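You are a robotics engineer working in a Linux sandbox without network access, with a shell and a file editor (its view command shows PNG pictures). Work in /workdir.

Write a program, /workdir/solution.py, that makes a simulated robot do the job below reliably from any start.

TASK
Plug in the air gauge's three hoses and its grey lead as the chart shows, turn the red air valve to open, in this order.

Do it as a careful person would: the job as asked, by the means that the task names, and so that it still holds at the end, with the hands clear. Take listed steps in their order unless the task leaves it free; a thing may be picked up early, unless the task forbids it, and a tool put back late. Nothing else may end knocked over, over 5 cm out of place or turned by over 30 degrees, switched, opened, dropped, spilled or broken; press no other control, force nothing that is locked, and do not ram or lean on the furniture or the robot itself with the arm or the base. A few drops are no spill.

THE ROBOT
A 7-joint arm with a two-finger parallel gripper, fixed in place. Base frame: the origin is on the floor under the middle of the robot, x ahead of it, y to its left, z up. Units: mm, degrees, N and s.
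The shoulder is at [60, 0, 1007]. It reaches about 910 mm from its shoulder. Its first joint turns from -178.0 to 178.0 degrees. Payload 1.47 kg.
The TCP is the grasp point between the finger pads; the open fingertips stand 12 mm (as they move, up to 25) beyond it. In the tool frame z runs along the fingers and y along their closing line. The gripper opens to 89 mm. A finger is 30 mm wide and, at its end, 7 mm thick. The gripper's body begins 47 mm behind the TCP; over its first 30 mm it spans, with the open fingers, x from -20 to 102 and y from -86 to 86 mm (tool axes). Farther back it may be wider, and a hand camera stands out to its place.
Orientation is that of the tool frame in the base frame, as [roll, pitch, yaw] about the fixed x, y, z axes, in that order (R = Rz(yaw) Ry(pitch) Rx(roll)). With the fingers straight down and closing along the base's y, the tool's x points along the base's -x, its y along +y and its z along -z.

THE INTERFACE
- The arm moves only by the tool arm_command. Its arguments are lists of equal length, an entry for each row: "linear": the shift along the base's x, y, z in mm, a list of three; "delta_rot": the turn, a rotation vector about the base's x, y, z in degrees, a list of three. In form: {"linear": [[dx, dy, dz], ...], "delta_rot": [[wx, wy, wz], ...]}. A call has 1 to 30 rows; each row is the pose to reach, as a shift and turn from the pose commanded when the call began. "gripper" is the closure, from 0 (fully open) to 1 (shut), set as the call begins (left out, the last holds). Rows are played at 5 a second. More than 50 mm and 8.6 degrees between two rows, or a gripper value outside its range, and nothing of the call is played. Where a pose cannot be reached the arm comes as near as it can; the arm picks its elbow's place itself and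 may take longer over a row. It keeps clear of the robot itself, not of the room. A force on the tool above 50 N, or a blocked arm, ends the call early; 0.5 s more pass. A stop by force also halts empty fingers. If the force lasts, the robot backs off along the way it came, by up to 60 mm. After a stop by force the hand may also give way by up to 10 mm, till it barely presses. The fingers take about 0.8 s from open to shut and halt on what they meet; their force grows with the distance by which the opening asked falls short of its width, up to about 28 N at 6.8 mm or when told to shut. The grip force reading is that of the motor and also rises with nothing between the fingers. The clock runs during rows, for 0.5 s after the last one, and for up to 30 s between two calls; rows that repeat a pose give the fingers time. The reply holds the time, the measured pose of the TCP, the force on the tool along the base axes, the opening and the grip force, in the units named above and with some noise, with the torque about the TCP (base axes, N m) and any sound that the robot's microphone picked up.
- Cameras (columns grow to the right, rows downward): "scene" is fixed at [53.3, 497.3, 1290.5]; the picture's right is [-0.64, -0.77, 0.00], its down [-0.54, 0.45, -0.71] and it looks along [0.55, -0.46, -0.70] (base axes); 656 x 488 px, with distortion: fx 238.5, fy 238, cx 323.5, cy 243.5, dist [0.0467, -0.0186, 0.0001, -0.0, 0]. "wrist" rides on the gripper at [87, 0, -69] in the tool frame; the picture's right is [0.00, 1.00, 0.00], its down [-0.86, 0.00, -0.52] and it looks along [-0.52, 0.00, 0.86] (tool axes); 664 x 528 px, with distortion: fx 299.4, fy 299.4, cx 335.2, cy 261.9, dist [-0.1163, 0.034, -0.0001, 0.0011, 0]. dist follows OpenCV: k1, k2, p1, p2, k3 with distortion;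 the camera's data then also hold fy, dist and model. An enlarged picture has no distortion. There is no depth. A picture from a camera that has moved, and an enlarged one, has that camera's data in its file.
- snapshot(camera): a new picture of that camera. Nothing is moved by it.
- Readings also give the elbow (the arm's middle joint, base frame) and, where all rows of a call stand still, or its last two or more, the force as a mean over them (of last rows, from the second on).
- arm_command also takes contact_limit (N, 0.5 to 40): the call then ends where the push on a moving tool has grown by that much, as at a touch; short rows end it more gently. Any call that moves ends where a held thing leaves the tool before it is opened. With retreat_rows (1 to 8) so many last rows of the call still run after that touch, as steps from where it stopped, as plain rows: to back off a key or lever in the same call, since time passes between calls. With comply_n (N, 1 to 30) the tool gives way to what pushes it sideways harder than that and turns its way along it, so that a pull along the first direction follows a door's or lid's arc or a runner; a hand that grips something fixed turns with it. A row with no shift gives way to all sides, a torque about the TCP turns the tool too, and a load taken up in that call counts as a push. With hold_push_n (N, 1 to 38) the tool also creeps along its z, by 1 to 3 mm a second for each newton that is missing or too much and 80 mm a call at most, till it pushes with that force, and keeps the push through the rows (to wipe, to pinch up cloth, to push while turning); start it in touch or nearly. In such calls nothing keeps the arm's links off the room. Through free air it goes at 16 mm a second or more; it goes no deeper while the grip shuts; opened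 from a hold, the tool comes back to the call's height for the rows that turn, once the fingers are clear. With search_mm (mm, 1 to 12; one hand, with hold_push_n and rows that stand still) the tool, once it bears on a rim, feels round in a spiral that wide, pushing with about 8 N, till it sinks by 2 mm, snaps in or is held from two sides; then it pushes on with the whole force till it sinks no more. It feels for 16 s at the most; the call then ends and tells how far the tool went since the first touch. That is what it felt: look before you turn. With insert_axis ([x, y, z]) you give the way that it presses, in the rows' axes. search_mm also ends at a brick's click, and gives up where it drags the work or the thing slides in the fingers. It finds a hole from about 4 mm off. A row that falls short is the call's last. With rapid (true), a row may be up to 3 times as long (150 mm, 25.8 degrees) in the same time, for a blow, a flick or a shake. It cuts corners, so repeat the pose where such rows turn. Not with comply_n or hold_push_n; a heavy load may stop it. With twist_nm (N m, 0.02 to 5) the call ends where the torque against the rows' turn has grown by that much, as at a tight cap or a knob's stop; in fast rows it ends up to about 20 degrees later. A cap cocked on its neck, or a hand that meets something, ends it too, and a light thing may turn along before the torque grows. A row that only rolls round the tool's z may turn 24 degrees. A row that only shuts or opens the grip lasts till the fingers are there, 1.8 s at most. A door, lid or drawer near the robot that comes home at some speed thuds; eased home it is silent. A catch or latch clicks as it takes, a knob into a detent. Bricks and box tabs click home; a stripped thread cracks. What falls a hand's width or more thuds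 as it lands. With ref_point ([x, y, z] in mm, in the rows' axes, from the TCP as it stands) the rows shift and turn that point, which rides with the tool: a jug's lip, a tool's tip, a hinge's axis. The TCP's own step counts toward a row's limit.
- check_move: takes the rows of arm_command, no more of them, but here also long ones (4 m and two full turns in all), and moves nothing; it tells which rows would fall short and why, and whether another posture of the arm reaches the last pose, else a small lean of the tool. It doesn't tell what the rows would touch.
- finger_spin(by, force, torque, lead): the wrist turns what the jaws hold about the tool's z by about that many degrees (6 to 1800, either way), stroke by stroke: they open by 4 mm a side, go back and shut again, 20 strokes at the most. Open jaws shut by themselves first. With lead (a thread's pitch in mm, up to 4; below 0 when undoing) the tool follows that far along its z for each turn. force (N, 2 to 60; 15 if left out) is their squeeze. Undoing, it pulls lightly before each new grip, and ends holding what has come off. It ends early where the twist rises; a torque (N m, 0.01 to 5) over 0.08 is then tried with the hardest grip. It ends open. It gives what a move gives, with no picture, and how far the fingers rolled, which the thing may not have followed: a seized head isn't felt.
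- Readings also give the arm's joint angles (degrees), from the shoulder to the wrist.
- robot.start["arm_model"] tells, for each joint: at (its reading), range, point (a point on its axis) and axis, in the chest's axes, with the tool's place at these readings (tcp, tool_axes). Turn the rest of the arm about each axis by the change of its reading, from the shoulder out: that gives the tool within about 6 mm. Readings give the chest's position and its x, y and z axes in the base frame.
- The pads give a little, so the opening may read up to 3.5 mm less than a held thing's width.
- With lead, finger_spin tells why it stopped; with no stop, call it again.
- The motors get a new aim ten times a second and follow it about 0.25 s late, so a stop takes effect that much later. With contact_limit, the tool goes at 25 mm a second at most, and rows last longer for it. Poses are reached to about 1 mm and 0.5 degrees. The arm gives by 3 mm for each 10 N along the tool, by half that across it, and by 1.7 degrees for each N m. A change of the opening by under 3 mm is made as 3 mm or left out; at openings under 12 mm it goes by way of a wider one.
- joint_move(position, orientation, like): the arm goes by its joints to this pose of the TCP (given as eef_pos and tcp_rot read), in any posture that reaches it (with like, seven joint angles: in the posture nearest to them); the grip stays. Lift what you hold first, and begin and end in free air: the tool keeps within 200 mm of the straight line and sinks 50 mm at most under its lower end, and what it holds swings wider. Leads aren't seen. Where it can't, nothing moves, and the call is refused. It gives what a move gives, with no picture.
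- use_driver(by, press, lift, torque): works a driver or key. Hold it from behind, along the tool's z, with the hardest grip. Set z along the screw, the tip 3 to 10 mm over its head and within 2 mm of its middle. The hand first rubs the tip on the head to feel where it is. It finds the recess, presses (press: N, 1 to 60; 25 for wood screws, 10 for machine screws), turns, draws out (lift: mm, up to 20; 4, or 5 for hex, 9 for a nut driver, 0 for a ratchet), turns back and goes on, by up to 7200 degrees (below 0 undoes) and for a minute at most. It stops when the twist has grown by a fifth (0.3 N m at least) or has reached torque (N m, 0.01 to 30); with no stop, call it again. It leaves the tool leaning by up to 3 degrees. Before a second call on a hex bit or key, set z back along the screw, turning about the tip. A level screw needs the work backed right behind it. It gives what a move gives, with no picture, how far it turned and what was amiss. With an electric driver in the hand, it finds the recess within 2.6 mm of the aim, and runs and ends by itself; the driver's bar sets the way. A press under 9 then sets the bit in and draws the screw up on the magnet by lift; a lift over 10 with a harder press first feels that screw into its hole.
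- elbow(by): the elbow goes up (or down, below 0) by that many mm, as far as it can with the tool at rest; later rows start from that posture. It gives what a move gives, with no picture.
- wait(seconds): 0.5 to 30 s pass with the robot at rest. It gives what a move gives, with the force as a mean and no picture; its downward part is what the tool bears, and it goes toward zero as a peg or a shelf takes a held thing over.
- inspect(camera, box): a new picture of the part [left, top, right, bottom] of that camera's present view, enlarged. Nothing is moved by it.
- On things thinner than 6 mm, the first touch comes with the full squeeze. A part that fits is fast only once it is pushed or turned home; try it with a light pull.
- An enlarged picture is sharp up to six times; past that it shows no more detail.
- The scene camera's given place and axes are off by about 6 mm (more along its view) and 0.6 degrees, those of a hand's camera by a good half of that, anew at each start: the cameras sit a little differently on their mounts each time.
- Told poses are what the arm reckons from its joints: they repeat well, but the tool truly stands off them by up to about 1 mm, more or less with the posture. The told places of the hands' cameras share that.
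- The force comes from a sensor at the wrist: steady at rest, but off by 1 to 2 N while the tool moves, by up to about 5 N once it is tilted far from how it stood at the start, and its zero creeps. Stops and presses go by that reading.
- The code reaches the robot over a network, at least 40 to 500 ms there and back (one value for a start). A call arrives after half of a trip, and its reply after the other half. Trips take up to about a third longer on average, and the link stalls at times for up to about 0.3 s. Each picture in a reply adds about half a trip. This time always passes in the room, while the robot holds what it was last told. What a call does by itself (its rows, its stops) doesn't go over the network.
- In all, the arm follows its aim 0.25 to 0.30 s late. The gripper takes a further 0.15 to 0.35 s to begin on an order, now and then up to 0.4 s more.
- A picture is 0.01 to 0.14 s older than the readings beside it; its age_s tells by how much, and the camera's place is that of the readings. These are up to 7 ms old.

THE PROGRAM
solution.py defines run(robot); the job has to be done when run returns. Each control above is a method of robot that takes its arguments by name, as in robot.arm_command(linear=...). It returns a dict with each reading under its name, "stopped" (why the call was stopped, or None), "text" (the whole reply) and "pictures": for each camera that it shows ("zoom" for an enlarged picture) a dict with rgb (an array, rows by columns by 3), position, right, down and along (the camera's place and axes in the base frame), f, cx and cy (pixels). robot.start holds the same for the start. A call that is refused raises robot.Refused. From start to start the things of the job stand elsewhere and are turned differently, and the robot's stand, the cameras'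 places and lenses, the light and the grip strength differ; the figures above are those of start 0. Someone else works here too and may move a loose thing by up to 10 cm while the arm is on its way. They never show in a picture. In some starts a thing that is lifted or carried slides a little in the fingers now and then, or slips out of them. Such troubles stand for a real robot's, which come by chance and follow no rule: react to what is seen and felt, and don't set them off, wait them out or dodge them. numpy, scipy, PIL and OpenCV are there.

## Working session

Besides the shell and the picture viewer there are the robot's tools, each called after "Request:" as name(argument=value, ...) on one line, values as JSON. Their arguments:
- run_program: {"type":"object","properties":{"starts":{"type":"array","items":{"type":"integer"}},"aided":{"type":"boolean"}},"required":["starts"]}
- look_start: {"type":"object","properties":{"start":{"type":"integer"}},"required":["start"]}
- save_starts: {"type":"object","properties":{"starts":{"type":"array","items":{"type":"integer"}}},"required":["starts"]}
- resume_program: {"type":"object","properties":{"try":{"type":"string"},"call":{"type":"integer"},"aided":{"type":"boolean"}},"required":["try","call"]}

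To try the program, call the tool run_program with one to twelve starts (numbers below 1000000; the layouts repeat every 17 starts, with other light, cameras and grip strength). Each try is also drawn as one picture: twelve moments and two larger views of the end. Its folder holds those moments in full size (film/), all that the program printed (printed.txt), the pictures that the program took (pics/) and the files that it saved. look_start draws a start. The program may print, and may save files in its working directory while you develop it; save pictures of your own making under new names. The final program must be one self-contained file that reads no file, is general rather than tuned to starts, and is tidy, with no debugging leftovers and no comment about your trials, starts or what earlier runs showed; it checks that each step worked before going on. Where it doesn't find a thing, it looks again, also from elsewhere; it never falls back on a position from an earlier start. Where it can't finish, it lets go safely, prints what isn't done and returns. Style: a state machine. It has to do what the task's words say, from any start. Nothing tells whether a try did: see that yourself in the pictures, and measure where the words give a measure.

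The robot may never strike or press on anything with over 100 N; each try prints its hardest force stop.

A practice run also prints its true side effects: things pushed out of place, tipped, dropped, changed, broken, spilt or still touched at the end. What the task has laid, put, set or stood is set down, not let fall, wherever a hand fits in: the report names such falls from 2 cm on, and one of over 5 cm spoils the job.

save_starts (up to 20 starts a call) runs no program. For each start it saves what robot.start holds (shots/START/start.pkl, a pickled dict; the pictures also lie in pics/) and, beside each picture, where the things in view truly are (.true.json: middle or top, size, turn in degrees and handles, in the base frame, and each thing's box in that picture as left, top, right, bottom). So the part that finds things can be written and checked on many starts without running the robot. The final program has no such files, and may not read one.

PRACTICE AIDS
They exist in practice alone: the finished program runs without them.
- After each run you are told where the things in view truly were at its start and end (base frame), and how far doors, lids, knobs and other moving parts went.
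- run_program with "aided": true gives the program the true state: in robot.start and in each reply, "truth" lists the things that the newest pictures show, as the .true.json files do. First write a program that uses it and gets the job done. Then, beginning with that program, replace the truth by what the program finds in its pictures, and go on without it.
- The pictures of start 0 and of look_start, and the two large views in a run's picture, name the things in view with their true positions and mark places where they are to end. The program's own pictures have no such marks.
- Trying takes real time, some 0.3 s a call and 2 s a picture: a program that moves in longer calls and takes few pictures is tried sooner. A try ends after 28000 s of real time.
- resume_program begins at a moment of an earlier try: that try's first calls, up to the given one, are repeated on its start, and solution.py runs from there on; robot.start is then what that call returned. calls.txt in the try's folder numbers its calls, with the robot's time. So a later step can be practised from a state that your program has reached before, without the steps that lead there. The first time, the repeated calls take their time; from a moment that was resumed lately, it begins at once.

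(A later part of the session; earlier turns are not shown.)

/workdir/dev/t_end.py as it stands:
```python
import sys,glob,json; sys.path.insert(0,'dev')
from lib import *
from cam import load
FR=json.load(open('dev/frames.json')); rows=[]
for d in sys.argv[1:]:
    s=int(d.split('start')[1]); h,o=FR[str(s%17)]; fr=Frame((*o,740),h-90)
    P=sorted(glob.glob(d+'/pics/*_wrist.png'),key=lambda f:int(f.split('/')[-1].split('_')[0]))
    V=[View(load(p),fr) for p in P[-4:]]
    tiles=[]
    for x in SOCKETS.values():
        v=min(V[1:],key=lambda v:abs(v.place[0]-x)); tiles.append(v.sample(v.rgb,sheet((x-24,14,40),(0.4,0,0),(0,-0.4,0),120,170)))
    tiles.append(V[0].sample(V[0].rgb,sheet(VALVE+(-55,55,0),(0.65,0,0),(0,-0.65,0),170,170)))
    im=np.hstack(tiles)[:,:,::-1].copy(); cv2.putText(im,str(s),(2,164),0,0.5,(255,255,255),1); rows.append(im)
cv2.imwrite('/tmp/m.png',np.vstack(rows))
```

Request:
run_program(starts=[816,817,818,819,820,821,822,823,824,825,826,827])

```text
start 816: the program ran to its end; ended at 889 s after 536 calls; force stops 0; side effects: none; picture: runs/047_start816/film.png
truly, at the start (base frame, mm): blue hose middle [295.0, 239.0, 743.0]; blue hose plug middle [105.0, 375.0, 747.0], turned 54.0 degrees; blue hose plug middle [485.0, 102.0, 747.0], turned 54.0 degrees; red hose middle [492.0, 210.0, 743.0]; red hose plug middle [320.0, 369.0, 747.0], turned 47.0 degrees; red hose plug middle [663.0, 51.0, 747.0], turned 47.0 degrees; yellow hose middle [607.0, -53.0, 743.0]; yellow hose plug middle [431.0, 101.0, 747.0], turned 49.0 degrees; yellow hose plug middle [783.0, -207.0, 747.0], turned 49.0 degrees; grey lead middle [562.0, 106.0, 743.0]; grey lead plug middle [398.0, 273.0, 747.0], turned 44.0 degrees; grey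 lead plug middle [726.0, -61.0, 747.0], turned 44.0 degrees; red air valve middle [450.0, 486.0, 825.0], turned to 0.0 degrees (shut 0.0, open 90.0)
truly, at the end (base frame, mm): blue hose middle [358.0, 260.0, 761.0]; blue hose plug middle [373.0, 408.0, 780.0], turned -44.0 degrees; blue hose plug middle [509.0, 272.0, 780.0], turned 135.0 degrees; red hose middle [411.0, 204.0, 759.0]; red hose plug middle [444.0, 338.0, 780.0], turned -44.0 degrees; red hose plug middle [548.0, 234.0, 780.0], turned 135.0 degrees; yellow hose middle [566.0, 43.0, 761.0]; yellow hose plug middle [626.0, 156.0, 780.0], turned -45.0 degrees; yellow hose plug middle [692.0, 90.0, 780.0], turned 136.0 degrees; grey lead middle [596.0, 32.0, 758.0]; grey lead plug middle [587.0, 195.0, 780.0], turned -45.0 degrees; grey lead plug middle [762.0, 20.0, 780.0], turned 136.0 degrees; red air valve middle [451.0, 485.0, 825.0], turned to 90.0 degrees (shut 0.0, open 90.0)
truly, parts that move: red air valve turns from 0 (shut) to 90 (open) degrees: 0 at the start, 0 to 90 on the way, 90 at the end
all is plugged in and the air is on

start 817: the program ran to its end; ended at 875 s after 538 calls; force stops 0; side effects: none; picture: runs/047_start817/film.png
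truly, at the start (base frame, mm): blue hose middle [370.0, -171.0, 743.0]; blue hose plug middle [359.0, 63.0, 747.0], turned 3.0 degrees; blue hose plug middle [381.0, -405.0, 747.0], turned 3.0 degrees; red hose middle [424.0, -129.0, 743.0]; red hose plug middle [397.0, 104.0, 747.0], turned 6.0 degrees; red hose plug middle [449.0, -362.0, 747.0], turned 6.0 degrees; yellow hose middle [319.0, -400.0, 743.0]; yellow hose plug middle [309.0, -166.0, 747.0], turned 2.0 degrees; grey lead middle [443.0, -470.0, 745.0]; grey lead plug middle [460.0, -238.0, 748.0], turned -12.0 degrees; red air valve middle [612.0, 26.0, 825.0], turned to 0.0 degrees (shut 0.0, open 90.0); connection chart middle [802.0, -214.0, 918.0], turned -78.0 degrees
truly, at the end (base frame, mm): blue hose middle [387.0, -68.0, 761.0]; blue hose plug middle [503.0, 25.0, 780.0], turned -90.0 degrees; blue hose plug middle [503.0, -167.0, 780.0], turned 90.0 degrees; red hose middle [385.0, -147.0, 759.0]; red hose plug middle [503.0, -75.0, 780.0], turned -90.0 degrees; red hose plug middle [503.0, -222.0, 780.0], turned 90.0 degrees; yellow hose middle [381.0, -369.0, 760.0]; yellow hose plug middle [503.0, -332.0, 780.0], turned -90.0 degrees; yellow hose plug middle [503.0, -425.0, 780.0], turned 90.0 degrees; grey lead middle [396.0, -400.0, 759.0]; grey lead plug middle [503.0, -277.0, 780.0], turned -90.0 degrees; grey lead plug middle [503.0, -525.0, 780.0], turned 90.0 degrees; red air valve middle [612.0, 24.0, 825.0], turned to 90.0 degrees (shut 0.0, open 90.0)
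truly, parts that move: red air valve turns from 0 (shut) to 90 (open) degrees: 0 at the start, 0 to 90 on the way, 90 at the end
all is plugged in and the air is on

start 818: the program ran to its end; ended at 864 s after 576 calls; force stops 0; side effects: none; picture: runs/047_start818/film.png
truly, at the start (base frame, mm): blue hose middle [359.0, -95.0, 743.0]; blue hose plug middle [364.0, 139.0, 747.0], turned -1.0 degrees; blue hose plug middle [355.0, -329.0, 747.0], turned -1.0 degrees; red hose middle [435.0, -99.0, 743.0]; red hose plug middle [445.0, 135.0, 747.0], turned -2.0 degrees; red hose plug middle [425.0, -333.0, 747.0], turned -2.0 degrees; yellow hose middle [304.0, -325.0, 743.0]; yellow hose plug middle [280.0, -92.0, 747.0], turned 6.0 degrees; yellow hose plug middle [327.0, -558.0, 747.0], turned 6.0 degrees; grey lead middle [376.0, -438.0, 743.0]; grey lead plug middle [391.0, -204.0, 747.0], turned -4.0 degrees; grey lead plug middle [361.0, -672.0, 747.0], turned -4.0 degrees; red air valve middle [612.0, 26.0, 825.0], turned to 0.0 degrees (shut 0.0, open 90.0)
truly, at the end (base frame, mm): blue hose middle [387.0, -69.0, 760.0]; blue hose plug middle [503.0, 25.0, 780.0], turned -89.0 degrees; blue hose plug middle [503.0, -168.0, 780.0], turned 90.0 degrees; red hose middle [385.0, -147.0, 758.0]; red hose plug middle [503.0, -75.0, 780.0], turned -89.0 degrees; red hose plug middle [503.0, -223.0, 780.0], turned 90.0 degrees; yellow hose middle [381.0, -369.0, 760.0]; yellow hose plug middle [503.0, -332.0, 780.0], turned -90.0 degrees; yellow hose plug middle [503.0, -425.0, 780.0], turned 90.0 degrees; grey lead middle [395.0, -400.0, 758.0]; grey lead plug middle [503.0, -278.0, 780.0], turned -90.0 degrees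; grey lead plug middle [503.0, -525.0, 780.0], turned 90.0 degrees; red air valve middle [612.0, 24.0, 825.0], turned to 90.0 degrees (shut 0.0, open 90.0)
truly, parts that move: red air valve turns from 0 (shut) to 90 (open) degrees: 0 at the start, 0 to 90 on the way, 90 at the end
all is plugged in and the air is on

start 819: the program ran to its end; ended at 946 s after 583 calls; force stops 0; side effects: none; picture: runs/047_start819/film.png
truly, at the start (base frame, mm): blue hose middle [441.0, 168.0, 743.0]; blue hose plug middle [271.0, 328.0, 747.0], turned 47.0 degrees; blue hose plug middle [611.0, 7.0, 747.0], turned 47.0 degrees; red hose middle [405.0, 329.0, 743.0]; red hose plug middle [219.0, 470.0, 747.0], turned 53.0 degrees; red hose plug middle [591.0, 187.0, 747.0], turned 53.0 degrees; yellow hose middle [572.0, -52.0, 743.0]; yellow hose plug middle [417.0, 123.0, 747.0], turned 42.0 degrees; yellow hose plug middle [728.0, -227.0, 747.0], turned 42.0 degrees; grey lead middle [689.0, 23.0, 743.0]; grey lead plug middle [495.0, 153.0, 747.0], turned 56.0 degrees; grey lead plug middle [884.0, -107.0, 747.0], turned 56.0 degrees; red air valve middle [450.0, 486.0, 825.0], turned to 0.0 degrees (shut 0.0, open 90.0); connection chart middle [740.0, 455.0, 918.0], turned -52.0 degrees
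truly, at the end (base frame, mm): blue hose middle [357.0, 260.0, 760.0]; blue hose plug middle [373.0, 409.0, 780.0], turned -46.0 degrees; blue hose plug middle [509.0, 272.0, 780.0], turned 135.0 degrees; red hose middle [413.0, 201.0, 759.0]; red hose plug middle [444.0, 338.0, 780.0], turned -45.0 degrees; red hose plug middle [548.0, 234.0, 780.0], turned 135.0 degrees; yellow hose middle [565.0, 44.0, 761.0]; yellow hose plug middle [626.0, 156.0, 780.0], turned -46.0 degrees; yellow hose plug middle [692.0, 90.0, 780.0], turned 135.0 degrees; grey lead middle [597.0, 32.0, 758.0]; grey lead plug middle [587.0, 194.0, 780.0], turned -44.0 degrees; grey lead plug middle [762.0, 20.0, 780.0], turned 136.0 degrees; red air valve middle [451.0, 485.0, 825.0], turned to 90.0 degrees (shut 0.0, open 90.0)
truly, parts that move: red air valve turns from 0 (shut) to 90 (open) degrees: 0 at the start, 0 to 90 on the way, 90 at the end
take_aim: the plug has left the fingers
all is plugged in and the air is on

start 820: the program ran to its end; ended at 858 s after 560 calls; force stops 0; side effects: none; picture: runs/047_start820/film.png
truly, at the start (base frame, mm): blue hose middle [98.0, 338.0, 743.0]; blue hose plug middle [-134.0, 308.0, 747.0], turned 97.0 degrees; blue hose plug middle [330.0, 368.0, 747.0], turned 97.0 degrees; red hose middle [220.0, 450.0, 743.0]; red hose plug middle [-14.0, 455.0, 747.0], turned 89.0 degrees; red hose plug middle [454.0, 444.0, 747.0], turned 89.0 degrees; yellow hose middle [386.0, 392.0, 743.0]; yellow hose plug middle [153.0, 399.0, 747.0], turned 84.0 degrees; yellow hose plug middle [618.0, 385.0, 747.0], turned 83.0 degrees; grey lead middle [495.0, 389.0, 745.0]; grey lead plug middle [279.0, 470.0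, 748.0], turned 58.0 degrees; grey lead plug middle [726.0, 368.0, 747.0], turned 92.0 degrees; red air valve middle [24.0, 612.0, 825.0], turned to 0.0 degrees (shut 0.0, open 90.0)
truly, at the end (base frame, mm): blue hose middle [118.0, 387.0, 761.0]; blue hose plug middle [25.0, 503.0, 780.0], turned -1.0 degrees; blue hose plug middle [217.0, 503.0, 780.0], turned 180.0 degrees; red hose middle [198.0, 385.0, 758.0]; red hose plug middle [125.0, 503.0, 780.0], turned 1.0 degrees; red hose plug middle [273.0, 503.0, 780.0], turned -180.0 degrees; yellow hose middle [419.0, 381.0, 760.0]; yellow hose plug middle [382.0, 503.0, 780.0], turned -1.0 degrees; yellow hose plug middle [475.0, 503.0, 780.0], turned -180.0 degrees; grey lead middle [450.0, 394.0, 762.0]; grey lead plug middle [328.0, 503.0, 780.0], turned 0.0 degrees; grey lead plug middle [575.0, 503.0, 780.0], turned -180.0 degrees; red air valve middle [26.0, 612.0, 825.0], turned to 90.0 degrees (shut 0.0, open 90.0)
truly, parts that move: red air valve turns from 0 (shut) to 90 (open) degrees: 0 at the start, 0 to 90 on the way, 90 at the end
shift: the hold is out of reach
take_aim: the plug has left the fingers
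all is plugged in and the air is on

start 821: the program ran to its end; ended at 915 s after 596 calls; force stops 0; side effects: none; picture: runs/047_start821/film.png
truly, at the start (base frame, mm): blue hose middle [355.0, 249.0, 743.0]; blue hose plug middle [168.0, 390.0, 747.0], turned 52.0 degrees; blue hose plug middle [547.0, 114.0, 747.0], turned 53.0 degrees; red hose middle [410.0, 340.0, 743.0]; red hose plug middle [234.0, 494.0, 747.0], turned 49.0 degrees; red hose plug middle [585.0, 185.0, 747.0], turned 49.0 degrees; yellow hose middle [557.0, 81.0, 743.0]; yellow hose plug middle [432.0, 279.0, 747.0], turned 32.0 degrees; yellow hose plug middle [682.0, -117.0, 747.0], turned 32.0 degrees; grey lead middle [644.0, 34.0, 743.0]; grey lead plug middle [495.0, 214.0, 747.0], turned 40.0 degrees; grey lead plug middle [794.0, -146.0, 747.0], turned 40.0 degrees; red air valve middle [485.0, 522.0, 825.0], turned to 0.0 degrees (shut 0.0, open 90.0)
truly, at the end (base frame, mm): blue hose middle [393.0, 295.0, 760.0]; blue hose plug middle [409.0, 444.0, 780.0], turned -45.0 degrees; blue hose plug middle [545.0, 308.0, 780.0], turned 135.0 degrees; red hose middle [447.0, 239.0, 758.0]; red hose plug middle [479.0, 373.0, 780.0], turned -45.0 degrees; red hose plug middle [584.0, 269.0, 780.0], turned 135.0 degrees; yellow hose middle [596.0, 88.0, 760.0]; yellow hose plug middle [661.0, 191.0, 780.0], turned -46.0 degrees; yellow hose plug middle [727.0, 126.0, 780.0], turned 135.0 degrees; grey lead middle [633.0, 68.0, 758.0]; grey lead plug middle [623.0, 230.0, 780.0], turned -45.0 degrees; grey lead plug middle [798.0, 55.0, 780.0], turned 135.0 degrees; red air valve middle [486.0, 520.0, 825.0], turned to 90.0 degrees (shut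 0.0, open 90.0)
truly, parts that move: red air valve turns from 0 (shut) to 90 (open) degrees: 0 at the start, 0 to 90 on the way, 90 at the end
take_aim: the plug has left the fingers
all is plugged in and the air is on

start 822: the program ran to its end; ended at 1080 s after 607 calls; force stops 0; side effects: none; picture: runs/047_start822/film.png
truly, at the start (base frame, mm): blue hose middle [216.0, 534.0, 743.0]; blue hose plug middle [-17.0, 531.0, 747.0], turned 89.0 degrees; blue hose plug middle [450.0, 552.0, 747.0], turned 97.0 degrees; red hose middle [78.0, 480.0, 743.0]; red hose plug middle [-156.0, 462.0, 747.0], turned 94.0 degrees; red hose plug middle [311.0, 497.0, 747.0], turned 94.0 degrees; yellow hose middle [533.0, 396.0, 743.0]; yellow hose plug middle [299.0, 386.0, 747.0], turned 92.0 degrees; yellow hose plug middle [767.0, 406.0, 747.0], turned 92.0 degrees; grey lead middle [452.0, 511.0, 743.0]; grey lead plug middle [223.0, 461.0, 747.0], turned 102.0 degrees; grey lead plug middle [681.0, 560.0, 747.0], turned 102.0 degrees; red air valve middle [24.0, 662.0, 825.0], turned to 0.0 degrees (shut 0.0, open 90.0)
truly, at the end (base frame, mm): blue hose middle [121.0, 436.0, 759.0]; blue hose plug middle [25.0, 553.0, 780.0], turned -2.0 degrees; blue hose plug middle [218.0, 553.0, 780.0], turned 180.0 degrees; red hose middle [197.0, 434.0, 761.0]; red hose plug middle [125.0, 553.0, 780.0], turned -1.0 degrees; red hose plug middle [273.0, 553.0, 780.0], turned -180.0 degrees; yellow hose middle [419.0, 431.0, 760.0]; yellow hose plug middle [383.0, 553.0, 780.0], turned 0.0 degrees; yellow hose plug middle [475.0, 553.0, 780.0], turned -180.0 degrees; grey lead middle [449.0, 445.0, 758.0]; grey lead plug middle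 [328.0, 553.0, 780.0], turned 0.0 degrees; grey lead plug middle [575.0, 553.0, 780.0], turned 180.0 degrees; red air valve middle [26.0, 662.0, 825.0], turned to 90.0 degrees (shut 0.0, open 90.0)
truly, parts that move: red air valve turns from 0 (shut) to 90 (open) degrees: 0 at the start, 0 to 90 on the way, 90 at the end
take_aim: the plug has left the fingers
all is plugged in and the air is on

start 823: the program ran to its end; ended at 859 s after 528 calls; force stops 0; side effects: none; picture: runs/047_start823/film.png
truly, at the start (base frame, mm): blue hose middle [432.0, 176.0, 743.0]; blue hose plug middle [265.0, 340.0, 747.0], turned 46.0 degrees; blue hose plug middle [599.0, 12.0, 747.0], turned 46.0 degrees; red hose middle [429.0, 314.0, 743.0]; red hose plug middle [268.0, 484.0, 747.0], turned 43.0 degrees; red hose plug middle [589.0, 143.0, 747.0], turned 43.0 degrees; yellow hose middle [605.0, -77.0, 743.0]; yellow hose plug middle [428.0, 76.0, 747.0], turned 49.0 degrees; yellow hose plug middle [782.0, -230.0, 747.0], turned 49.0 degrees; grey lead middle [671.0, 61.0, 743.0]; grey lead plug middle [466.0, 172.0, 747.0], turned 61.0 degrees; grey lead plug middle [877.0, -51.0, 747.0], turned 61.0 degrees; red air valve middle [450.0, 486.0, 825.0], turned to 0.0 degrees (shut 0.0, open 90.0)
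truly, at the end (base frame, mm): blue hose middle [357.0, 261.0, 761.0]; blue hose plug middle [373.0, 409.0, 780.0], turned -46.0 degrees; blue hose plug middle [509.0, 273.0, 780.0], turned 135.0 degrees; red hose middle [412.0, 204.0, 758.0]; red hose plug middle [444.0, 338.0, 780.0], turned -45.0 degrees; red hose plug middle [548.0, 234.0, 780.0], turned 135.0 degrees; yellow hose middle [565.0, 44.0, 760.0]; yellow hose plug middle [626.0, 156.0, 780.0], turned -45.0 degrees; yellow hose plug middle [692.0, 90.0, 780.0], turned 135.0 degrees; grey lead middle [598.0, 32.0, 759.0]; grey lead plug middle [587.0, 195.0, 780.0], turned -45.0 degrees; grey lead plug middle [762.0, 20.0, 780.0], turned 135.0 degrees; red air valve middle [451.0, 485.0, 825.0], turned to 90.0 degrees (shut 0.0, open 90.0)
truly, parts that move: red air valve turns from 0 (shut) to 90 (open) degrees: 0 at the start, 0 to 90 on the way, 90 at the end
all is plugged in and the air is on

start 824: the program ran to its end; ended at 1195 s after 711 calls; force stops 0; side effects: none; picture: runs/047_start824/film.png
truly, at the start (base frame, mm): blue hose middle [120.0, 391.0, 743.0]; blue hose plug middle [-113.0, 412.0, 747.0], turned 85.0 degrees; blue hose plug middle [353.0, 370.0, 747.0], turned 85.0 degrees; red hose middle [151.0, 475.0, 743.0]; red hose plug middle [-78.0, 524.0, 747.0], turned 78.0 degrees; red hose plug middle [377.0, 414.0, 748.0], turned 70.0 degrees; yellow hose middle [544.0, 338.0, 743.0]; yellow hose plug middle [311.0, 316.0, 747.0], turned 95.0 degrees; yellow hose plug middle [777.0, 359.0, 747.0], turned 95.0 degrees; grey lead middle [387.0, 435.0, 743.0]; grey lead plug middle [154.0, 410.0, 747.0], turned 96.0 degrees; grey lead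 plug middle [619.0, 458.0, 747.0], turned 96.0 degrees; red air valve middle [74.0, 612.0, 825.0], turned to 0.0 degrees (shut 0.0, open 90.0)
truly, at the end (base frame, mm): blue hose middle [169.0, 387.0, 760.0]; blue hose plug middle [75.0, 503.0, 780.0], turned 0.0 degrees; blue hose plug middle [268.0, 503.0, 780.0], turned -180.0 degrees; red hose middle [247.0, 386.0, 758.0]; red hose plug middle [175.0, 503.0, 780.0], turned 1.0 degrees; red hose plug middle [323.0, 503.0, 780.0], turned -180.0 degrees; yellow hose middle [468.0, 381.0, 761.0]; yellow hose plug middle [433.0, 503.0, 780.0], turned 0.0 degrees; yellow hose plug middle [525.0, 503.0, 780.0], turned -180.0 degrees; grey lead middle [470.0, 435.0, 761.0]; grey lead plug middle [378.0, 503.0, 780.0], turned -1.0 degrees; grey lead plug middle [625.0, 503.0, 780.0], turned 0.0 degrees; red air valve middle [76.0, 612.0, 825.0], turned to 90.0 degrees (shut 0.0, open 90.0)
truly, parts that move: red air valve turns from 0 (shut) to 90 (open) degrees: 0 at the start, 0 to 90 on the way, 90 at the end
take_aim: the plug has left the fingers
take_aim: the plug sits badly in the fingers
all is plugged in and the air is on

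start 825: the program ran to its end; ended at 968 s after 507 calls; force stops 0; side effects: none; picture: runs/047_start825/film.png
truly, at the start (base frame, mm): blue hose middle [235.0, 409.0, 743.0]; blue hose plug middle [2.0, 394.0, 747.0], turned 94.0 degrees; blue hose plug middle [469.0, 424.0, 747.0], turned 94.0 degrees; red hose middle [10.0, 538.0, 743.0]; red hose plug middle [-219.0, 587.0, 747.0], turned 78.0 degrees; red hose plug middle [239.0, 488.0, 747.0], turned 78.0 degrees; yellow hose middle [577.0, 481.0, 743.0]; yellow hose plug middle [349.0, 533.0, 747.0], turned 77.0 degrees; yellow hose plug middle [805.0, 428.0, 747.0], turned 77.0 degrees; grey lead middle [373.0, 469.0, 743.0]; grey lead plug middle [139.0, 482.0, 747.0], turned 87.0 degrees; grey lead plug middle [606.0, 456.0, 747.0], turned 87.0 degrees; red air valve middle [24.0, 662.0, 825.0], turned to 0.0 degrees (shut 0.0, open 90.0)
truly, at the end (base frame, mm): blue hose middle [119.0, 437.0, 760.0]; blue hose plug middle [25.0, 553.0, 780.0], turned 1.0 degrees; blue hose plug middle [218.0, 553.0, 780.0], turned -180.0 degrees; red hose middle [202.0, 433.0, 758.0]; red hose plug middle [125.0, 553.0, 780.0], turned -1.0 degrees; red hose plug middle [273.0, 553.0, 780.0], turned 180.0 degrees; yellow hose middle [410.0, 434.0, 760.0]; yellow hose plug middle [383.0, 553.0, 780.0], turned 0.0 degrees; yellow hose plug middle [475.0, 553.0, 780.0], turned -180.0 degrees; grey lead middle [450.0, 445.0, 758.0]; grey lead plug middle [328.0, 553.0, 780.0], turned 0.0 degrees; grey lead plug middle [575.0, 553.0, 780.0], turned -180.0 degrees; red air valve middle [26.0, 662.0, 825.0], turned to 90.0 degrees (shut 0.0, open 90.0)
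truly, parts that move: red air valve turns from 0 (shut) to 90 (open) degrees: 0 at the start, 0 to 90 on the way, 90 at the end
all is plugged in and the air is on

start 826: the program ran to its end; ended at 1110 s after 671 calls; force stops 0; side effects: none; picture: runs/047_start826/film.png
truly, at the start (base frame, mm): blue hose middle [214.0, 365.0, 745.0]; blue hose plug middle [-19.0, 390.0, 747.0], turned 86.0 degrees; blue hose plug middle [446.0, 336.0, 747.0], turned 84.0 degrees; red hose middle [99.0, 462.0, 743.0]; red hose plug middle [-134.0, 435.0, 747.0], turned 96.0 degrees; red hose plug middle [331.0, 487.0, 747.0], turned 96.0 degrees; yellow hose middle [487.0, 380.0, 744.0]; yellow hose plug middle [271.0, 460.0, 747.0], turned 60.0 degrees; yellow hose plug middle [717.0, 342.0, 747.0], turned 85.0 degrees; grey lead middle [367.0, 387.0, 743.0]; grey lead plug middle [140.0, 337.0, 747.0], turned 98.0 degrees; grey lead plug middle [595.0, 439.0, 747.0], turned 102.0 degrees; red air valve middle [24.0, 612.0, 825.0], turned to 0.0 degrees (shut 0.0, open 90.0)
truly, at the end (base frame, mm): blue hose middle [117.0, 387.0, 759.0]; blue hose plug middle [25.0, 503.0, 780.0], turned 0.0 degrees; blue hose plug middle [218.0, 503.0, 780.0], turned -180.0 degrees; red hose middle [198.0, 384.0, 759.0]; red hose plug middle [125.0, 503.0, 780.0], turned 0.0 degrees; red hose plug middle [273.0, 503.0, 780.0], turned -180.0 degrees; yellow hose middle [418.0, 381.0, 760.0]; yellow hose plug middle [383.0, 503.0, 780.0], turned 0.0 degrees; yellow hose plug middle [475.0, 503.0, 780.0], turned -180.0 degrees; grey lead middle [450.0, 394.0, 758.0]; grey lead plug middle [328.0, 503.0, 780.0], turned -1.0 degrees; grey lead plug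 middle [575.0, 503.0, 780.0], turned -180.0 degrees; red air valve middle [26.0, 612.0, 825.0], turned to 90.0 degrees (shut 0.0, open 90.0)
truly, parts that move: red air valve turns from 0 (shut) to 90 (open) degrees: 0 at the start, 0 to 90 on the way, 90 at the end
pick: the hold is out of reach
all is plugged in and the air is on

start 827: the program ran to its end; ended at 945 s after 575 calls; force stops 0; side effects: none; picture: runs/047_start827/film.png
truly, at the start (base frame, mm): blue hose middle [489.0, -8.0, 743.0]; blue hose plug middle [495.0, 226.0, 747.0], turned -1.0 degrees; blue hose plug middle [484.0, -242.0, 747.0], turned -1.0 degrees; red hose middle [462.0, -189.0, 743.0]; red hose plug middle [469.0, 45.0, 747.0], turned -2.0 degrees; red hose plug middle [455.0, -423.0, 747.0], turned -2.0 degrees; yellow hose middle [356.0, -470.0, 743.0]; yellow hose plug middle [337.0, -237.0, 747.0], turned 5.0 degrees; yellow hose plug middle [375.0, -703.0, 747.0], turned 5.0 degrees; grey lead middle [432.0, -411.0, 743.0]; grey lead plug middle [417.0, -178.0, 747.0], turned 4.0 degrees; grey lead plug middle [446.0, -645.0, 747.0], turned 4.0 degrees; red air valve middle [612.0, 26.0, 825.0], turned to 0.0 degrees (shut 0.0, open 90.0)
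truly, at the end (base frame, mm): red hose middle [384.0, -148.0, 760.0]; red hose plug middle [503.0, -222.0, 780.0], turned 90.0 degrees; yellow hose middle [381.0, -369.0, 761.0]; yellow hose plug middle [503.0, -332.0, 780.0], turned -90.0 degrees; yellow hose plug middle [503.0, -425.0, 780.0], turned 91.0 degrees; grey lead middle [395.0, -399.0, 758.0]; grey lead plug middle [503.0, -277.0, 780.0], turned -90.0 degrees; grey lead plug middle [503.0, -525.0, 780.0], turned 90.0 degrees
truly, parts that move: red air valve turns from 0 (shut) to 90 (open) degrees: 0 at the start, 0 to 90 on the way, 90 at the end
all is plugged in and the air is on
```

```bash
cd /workdir; python3 dev/t_end.py runs/047*
```

```text
(no output)
```

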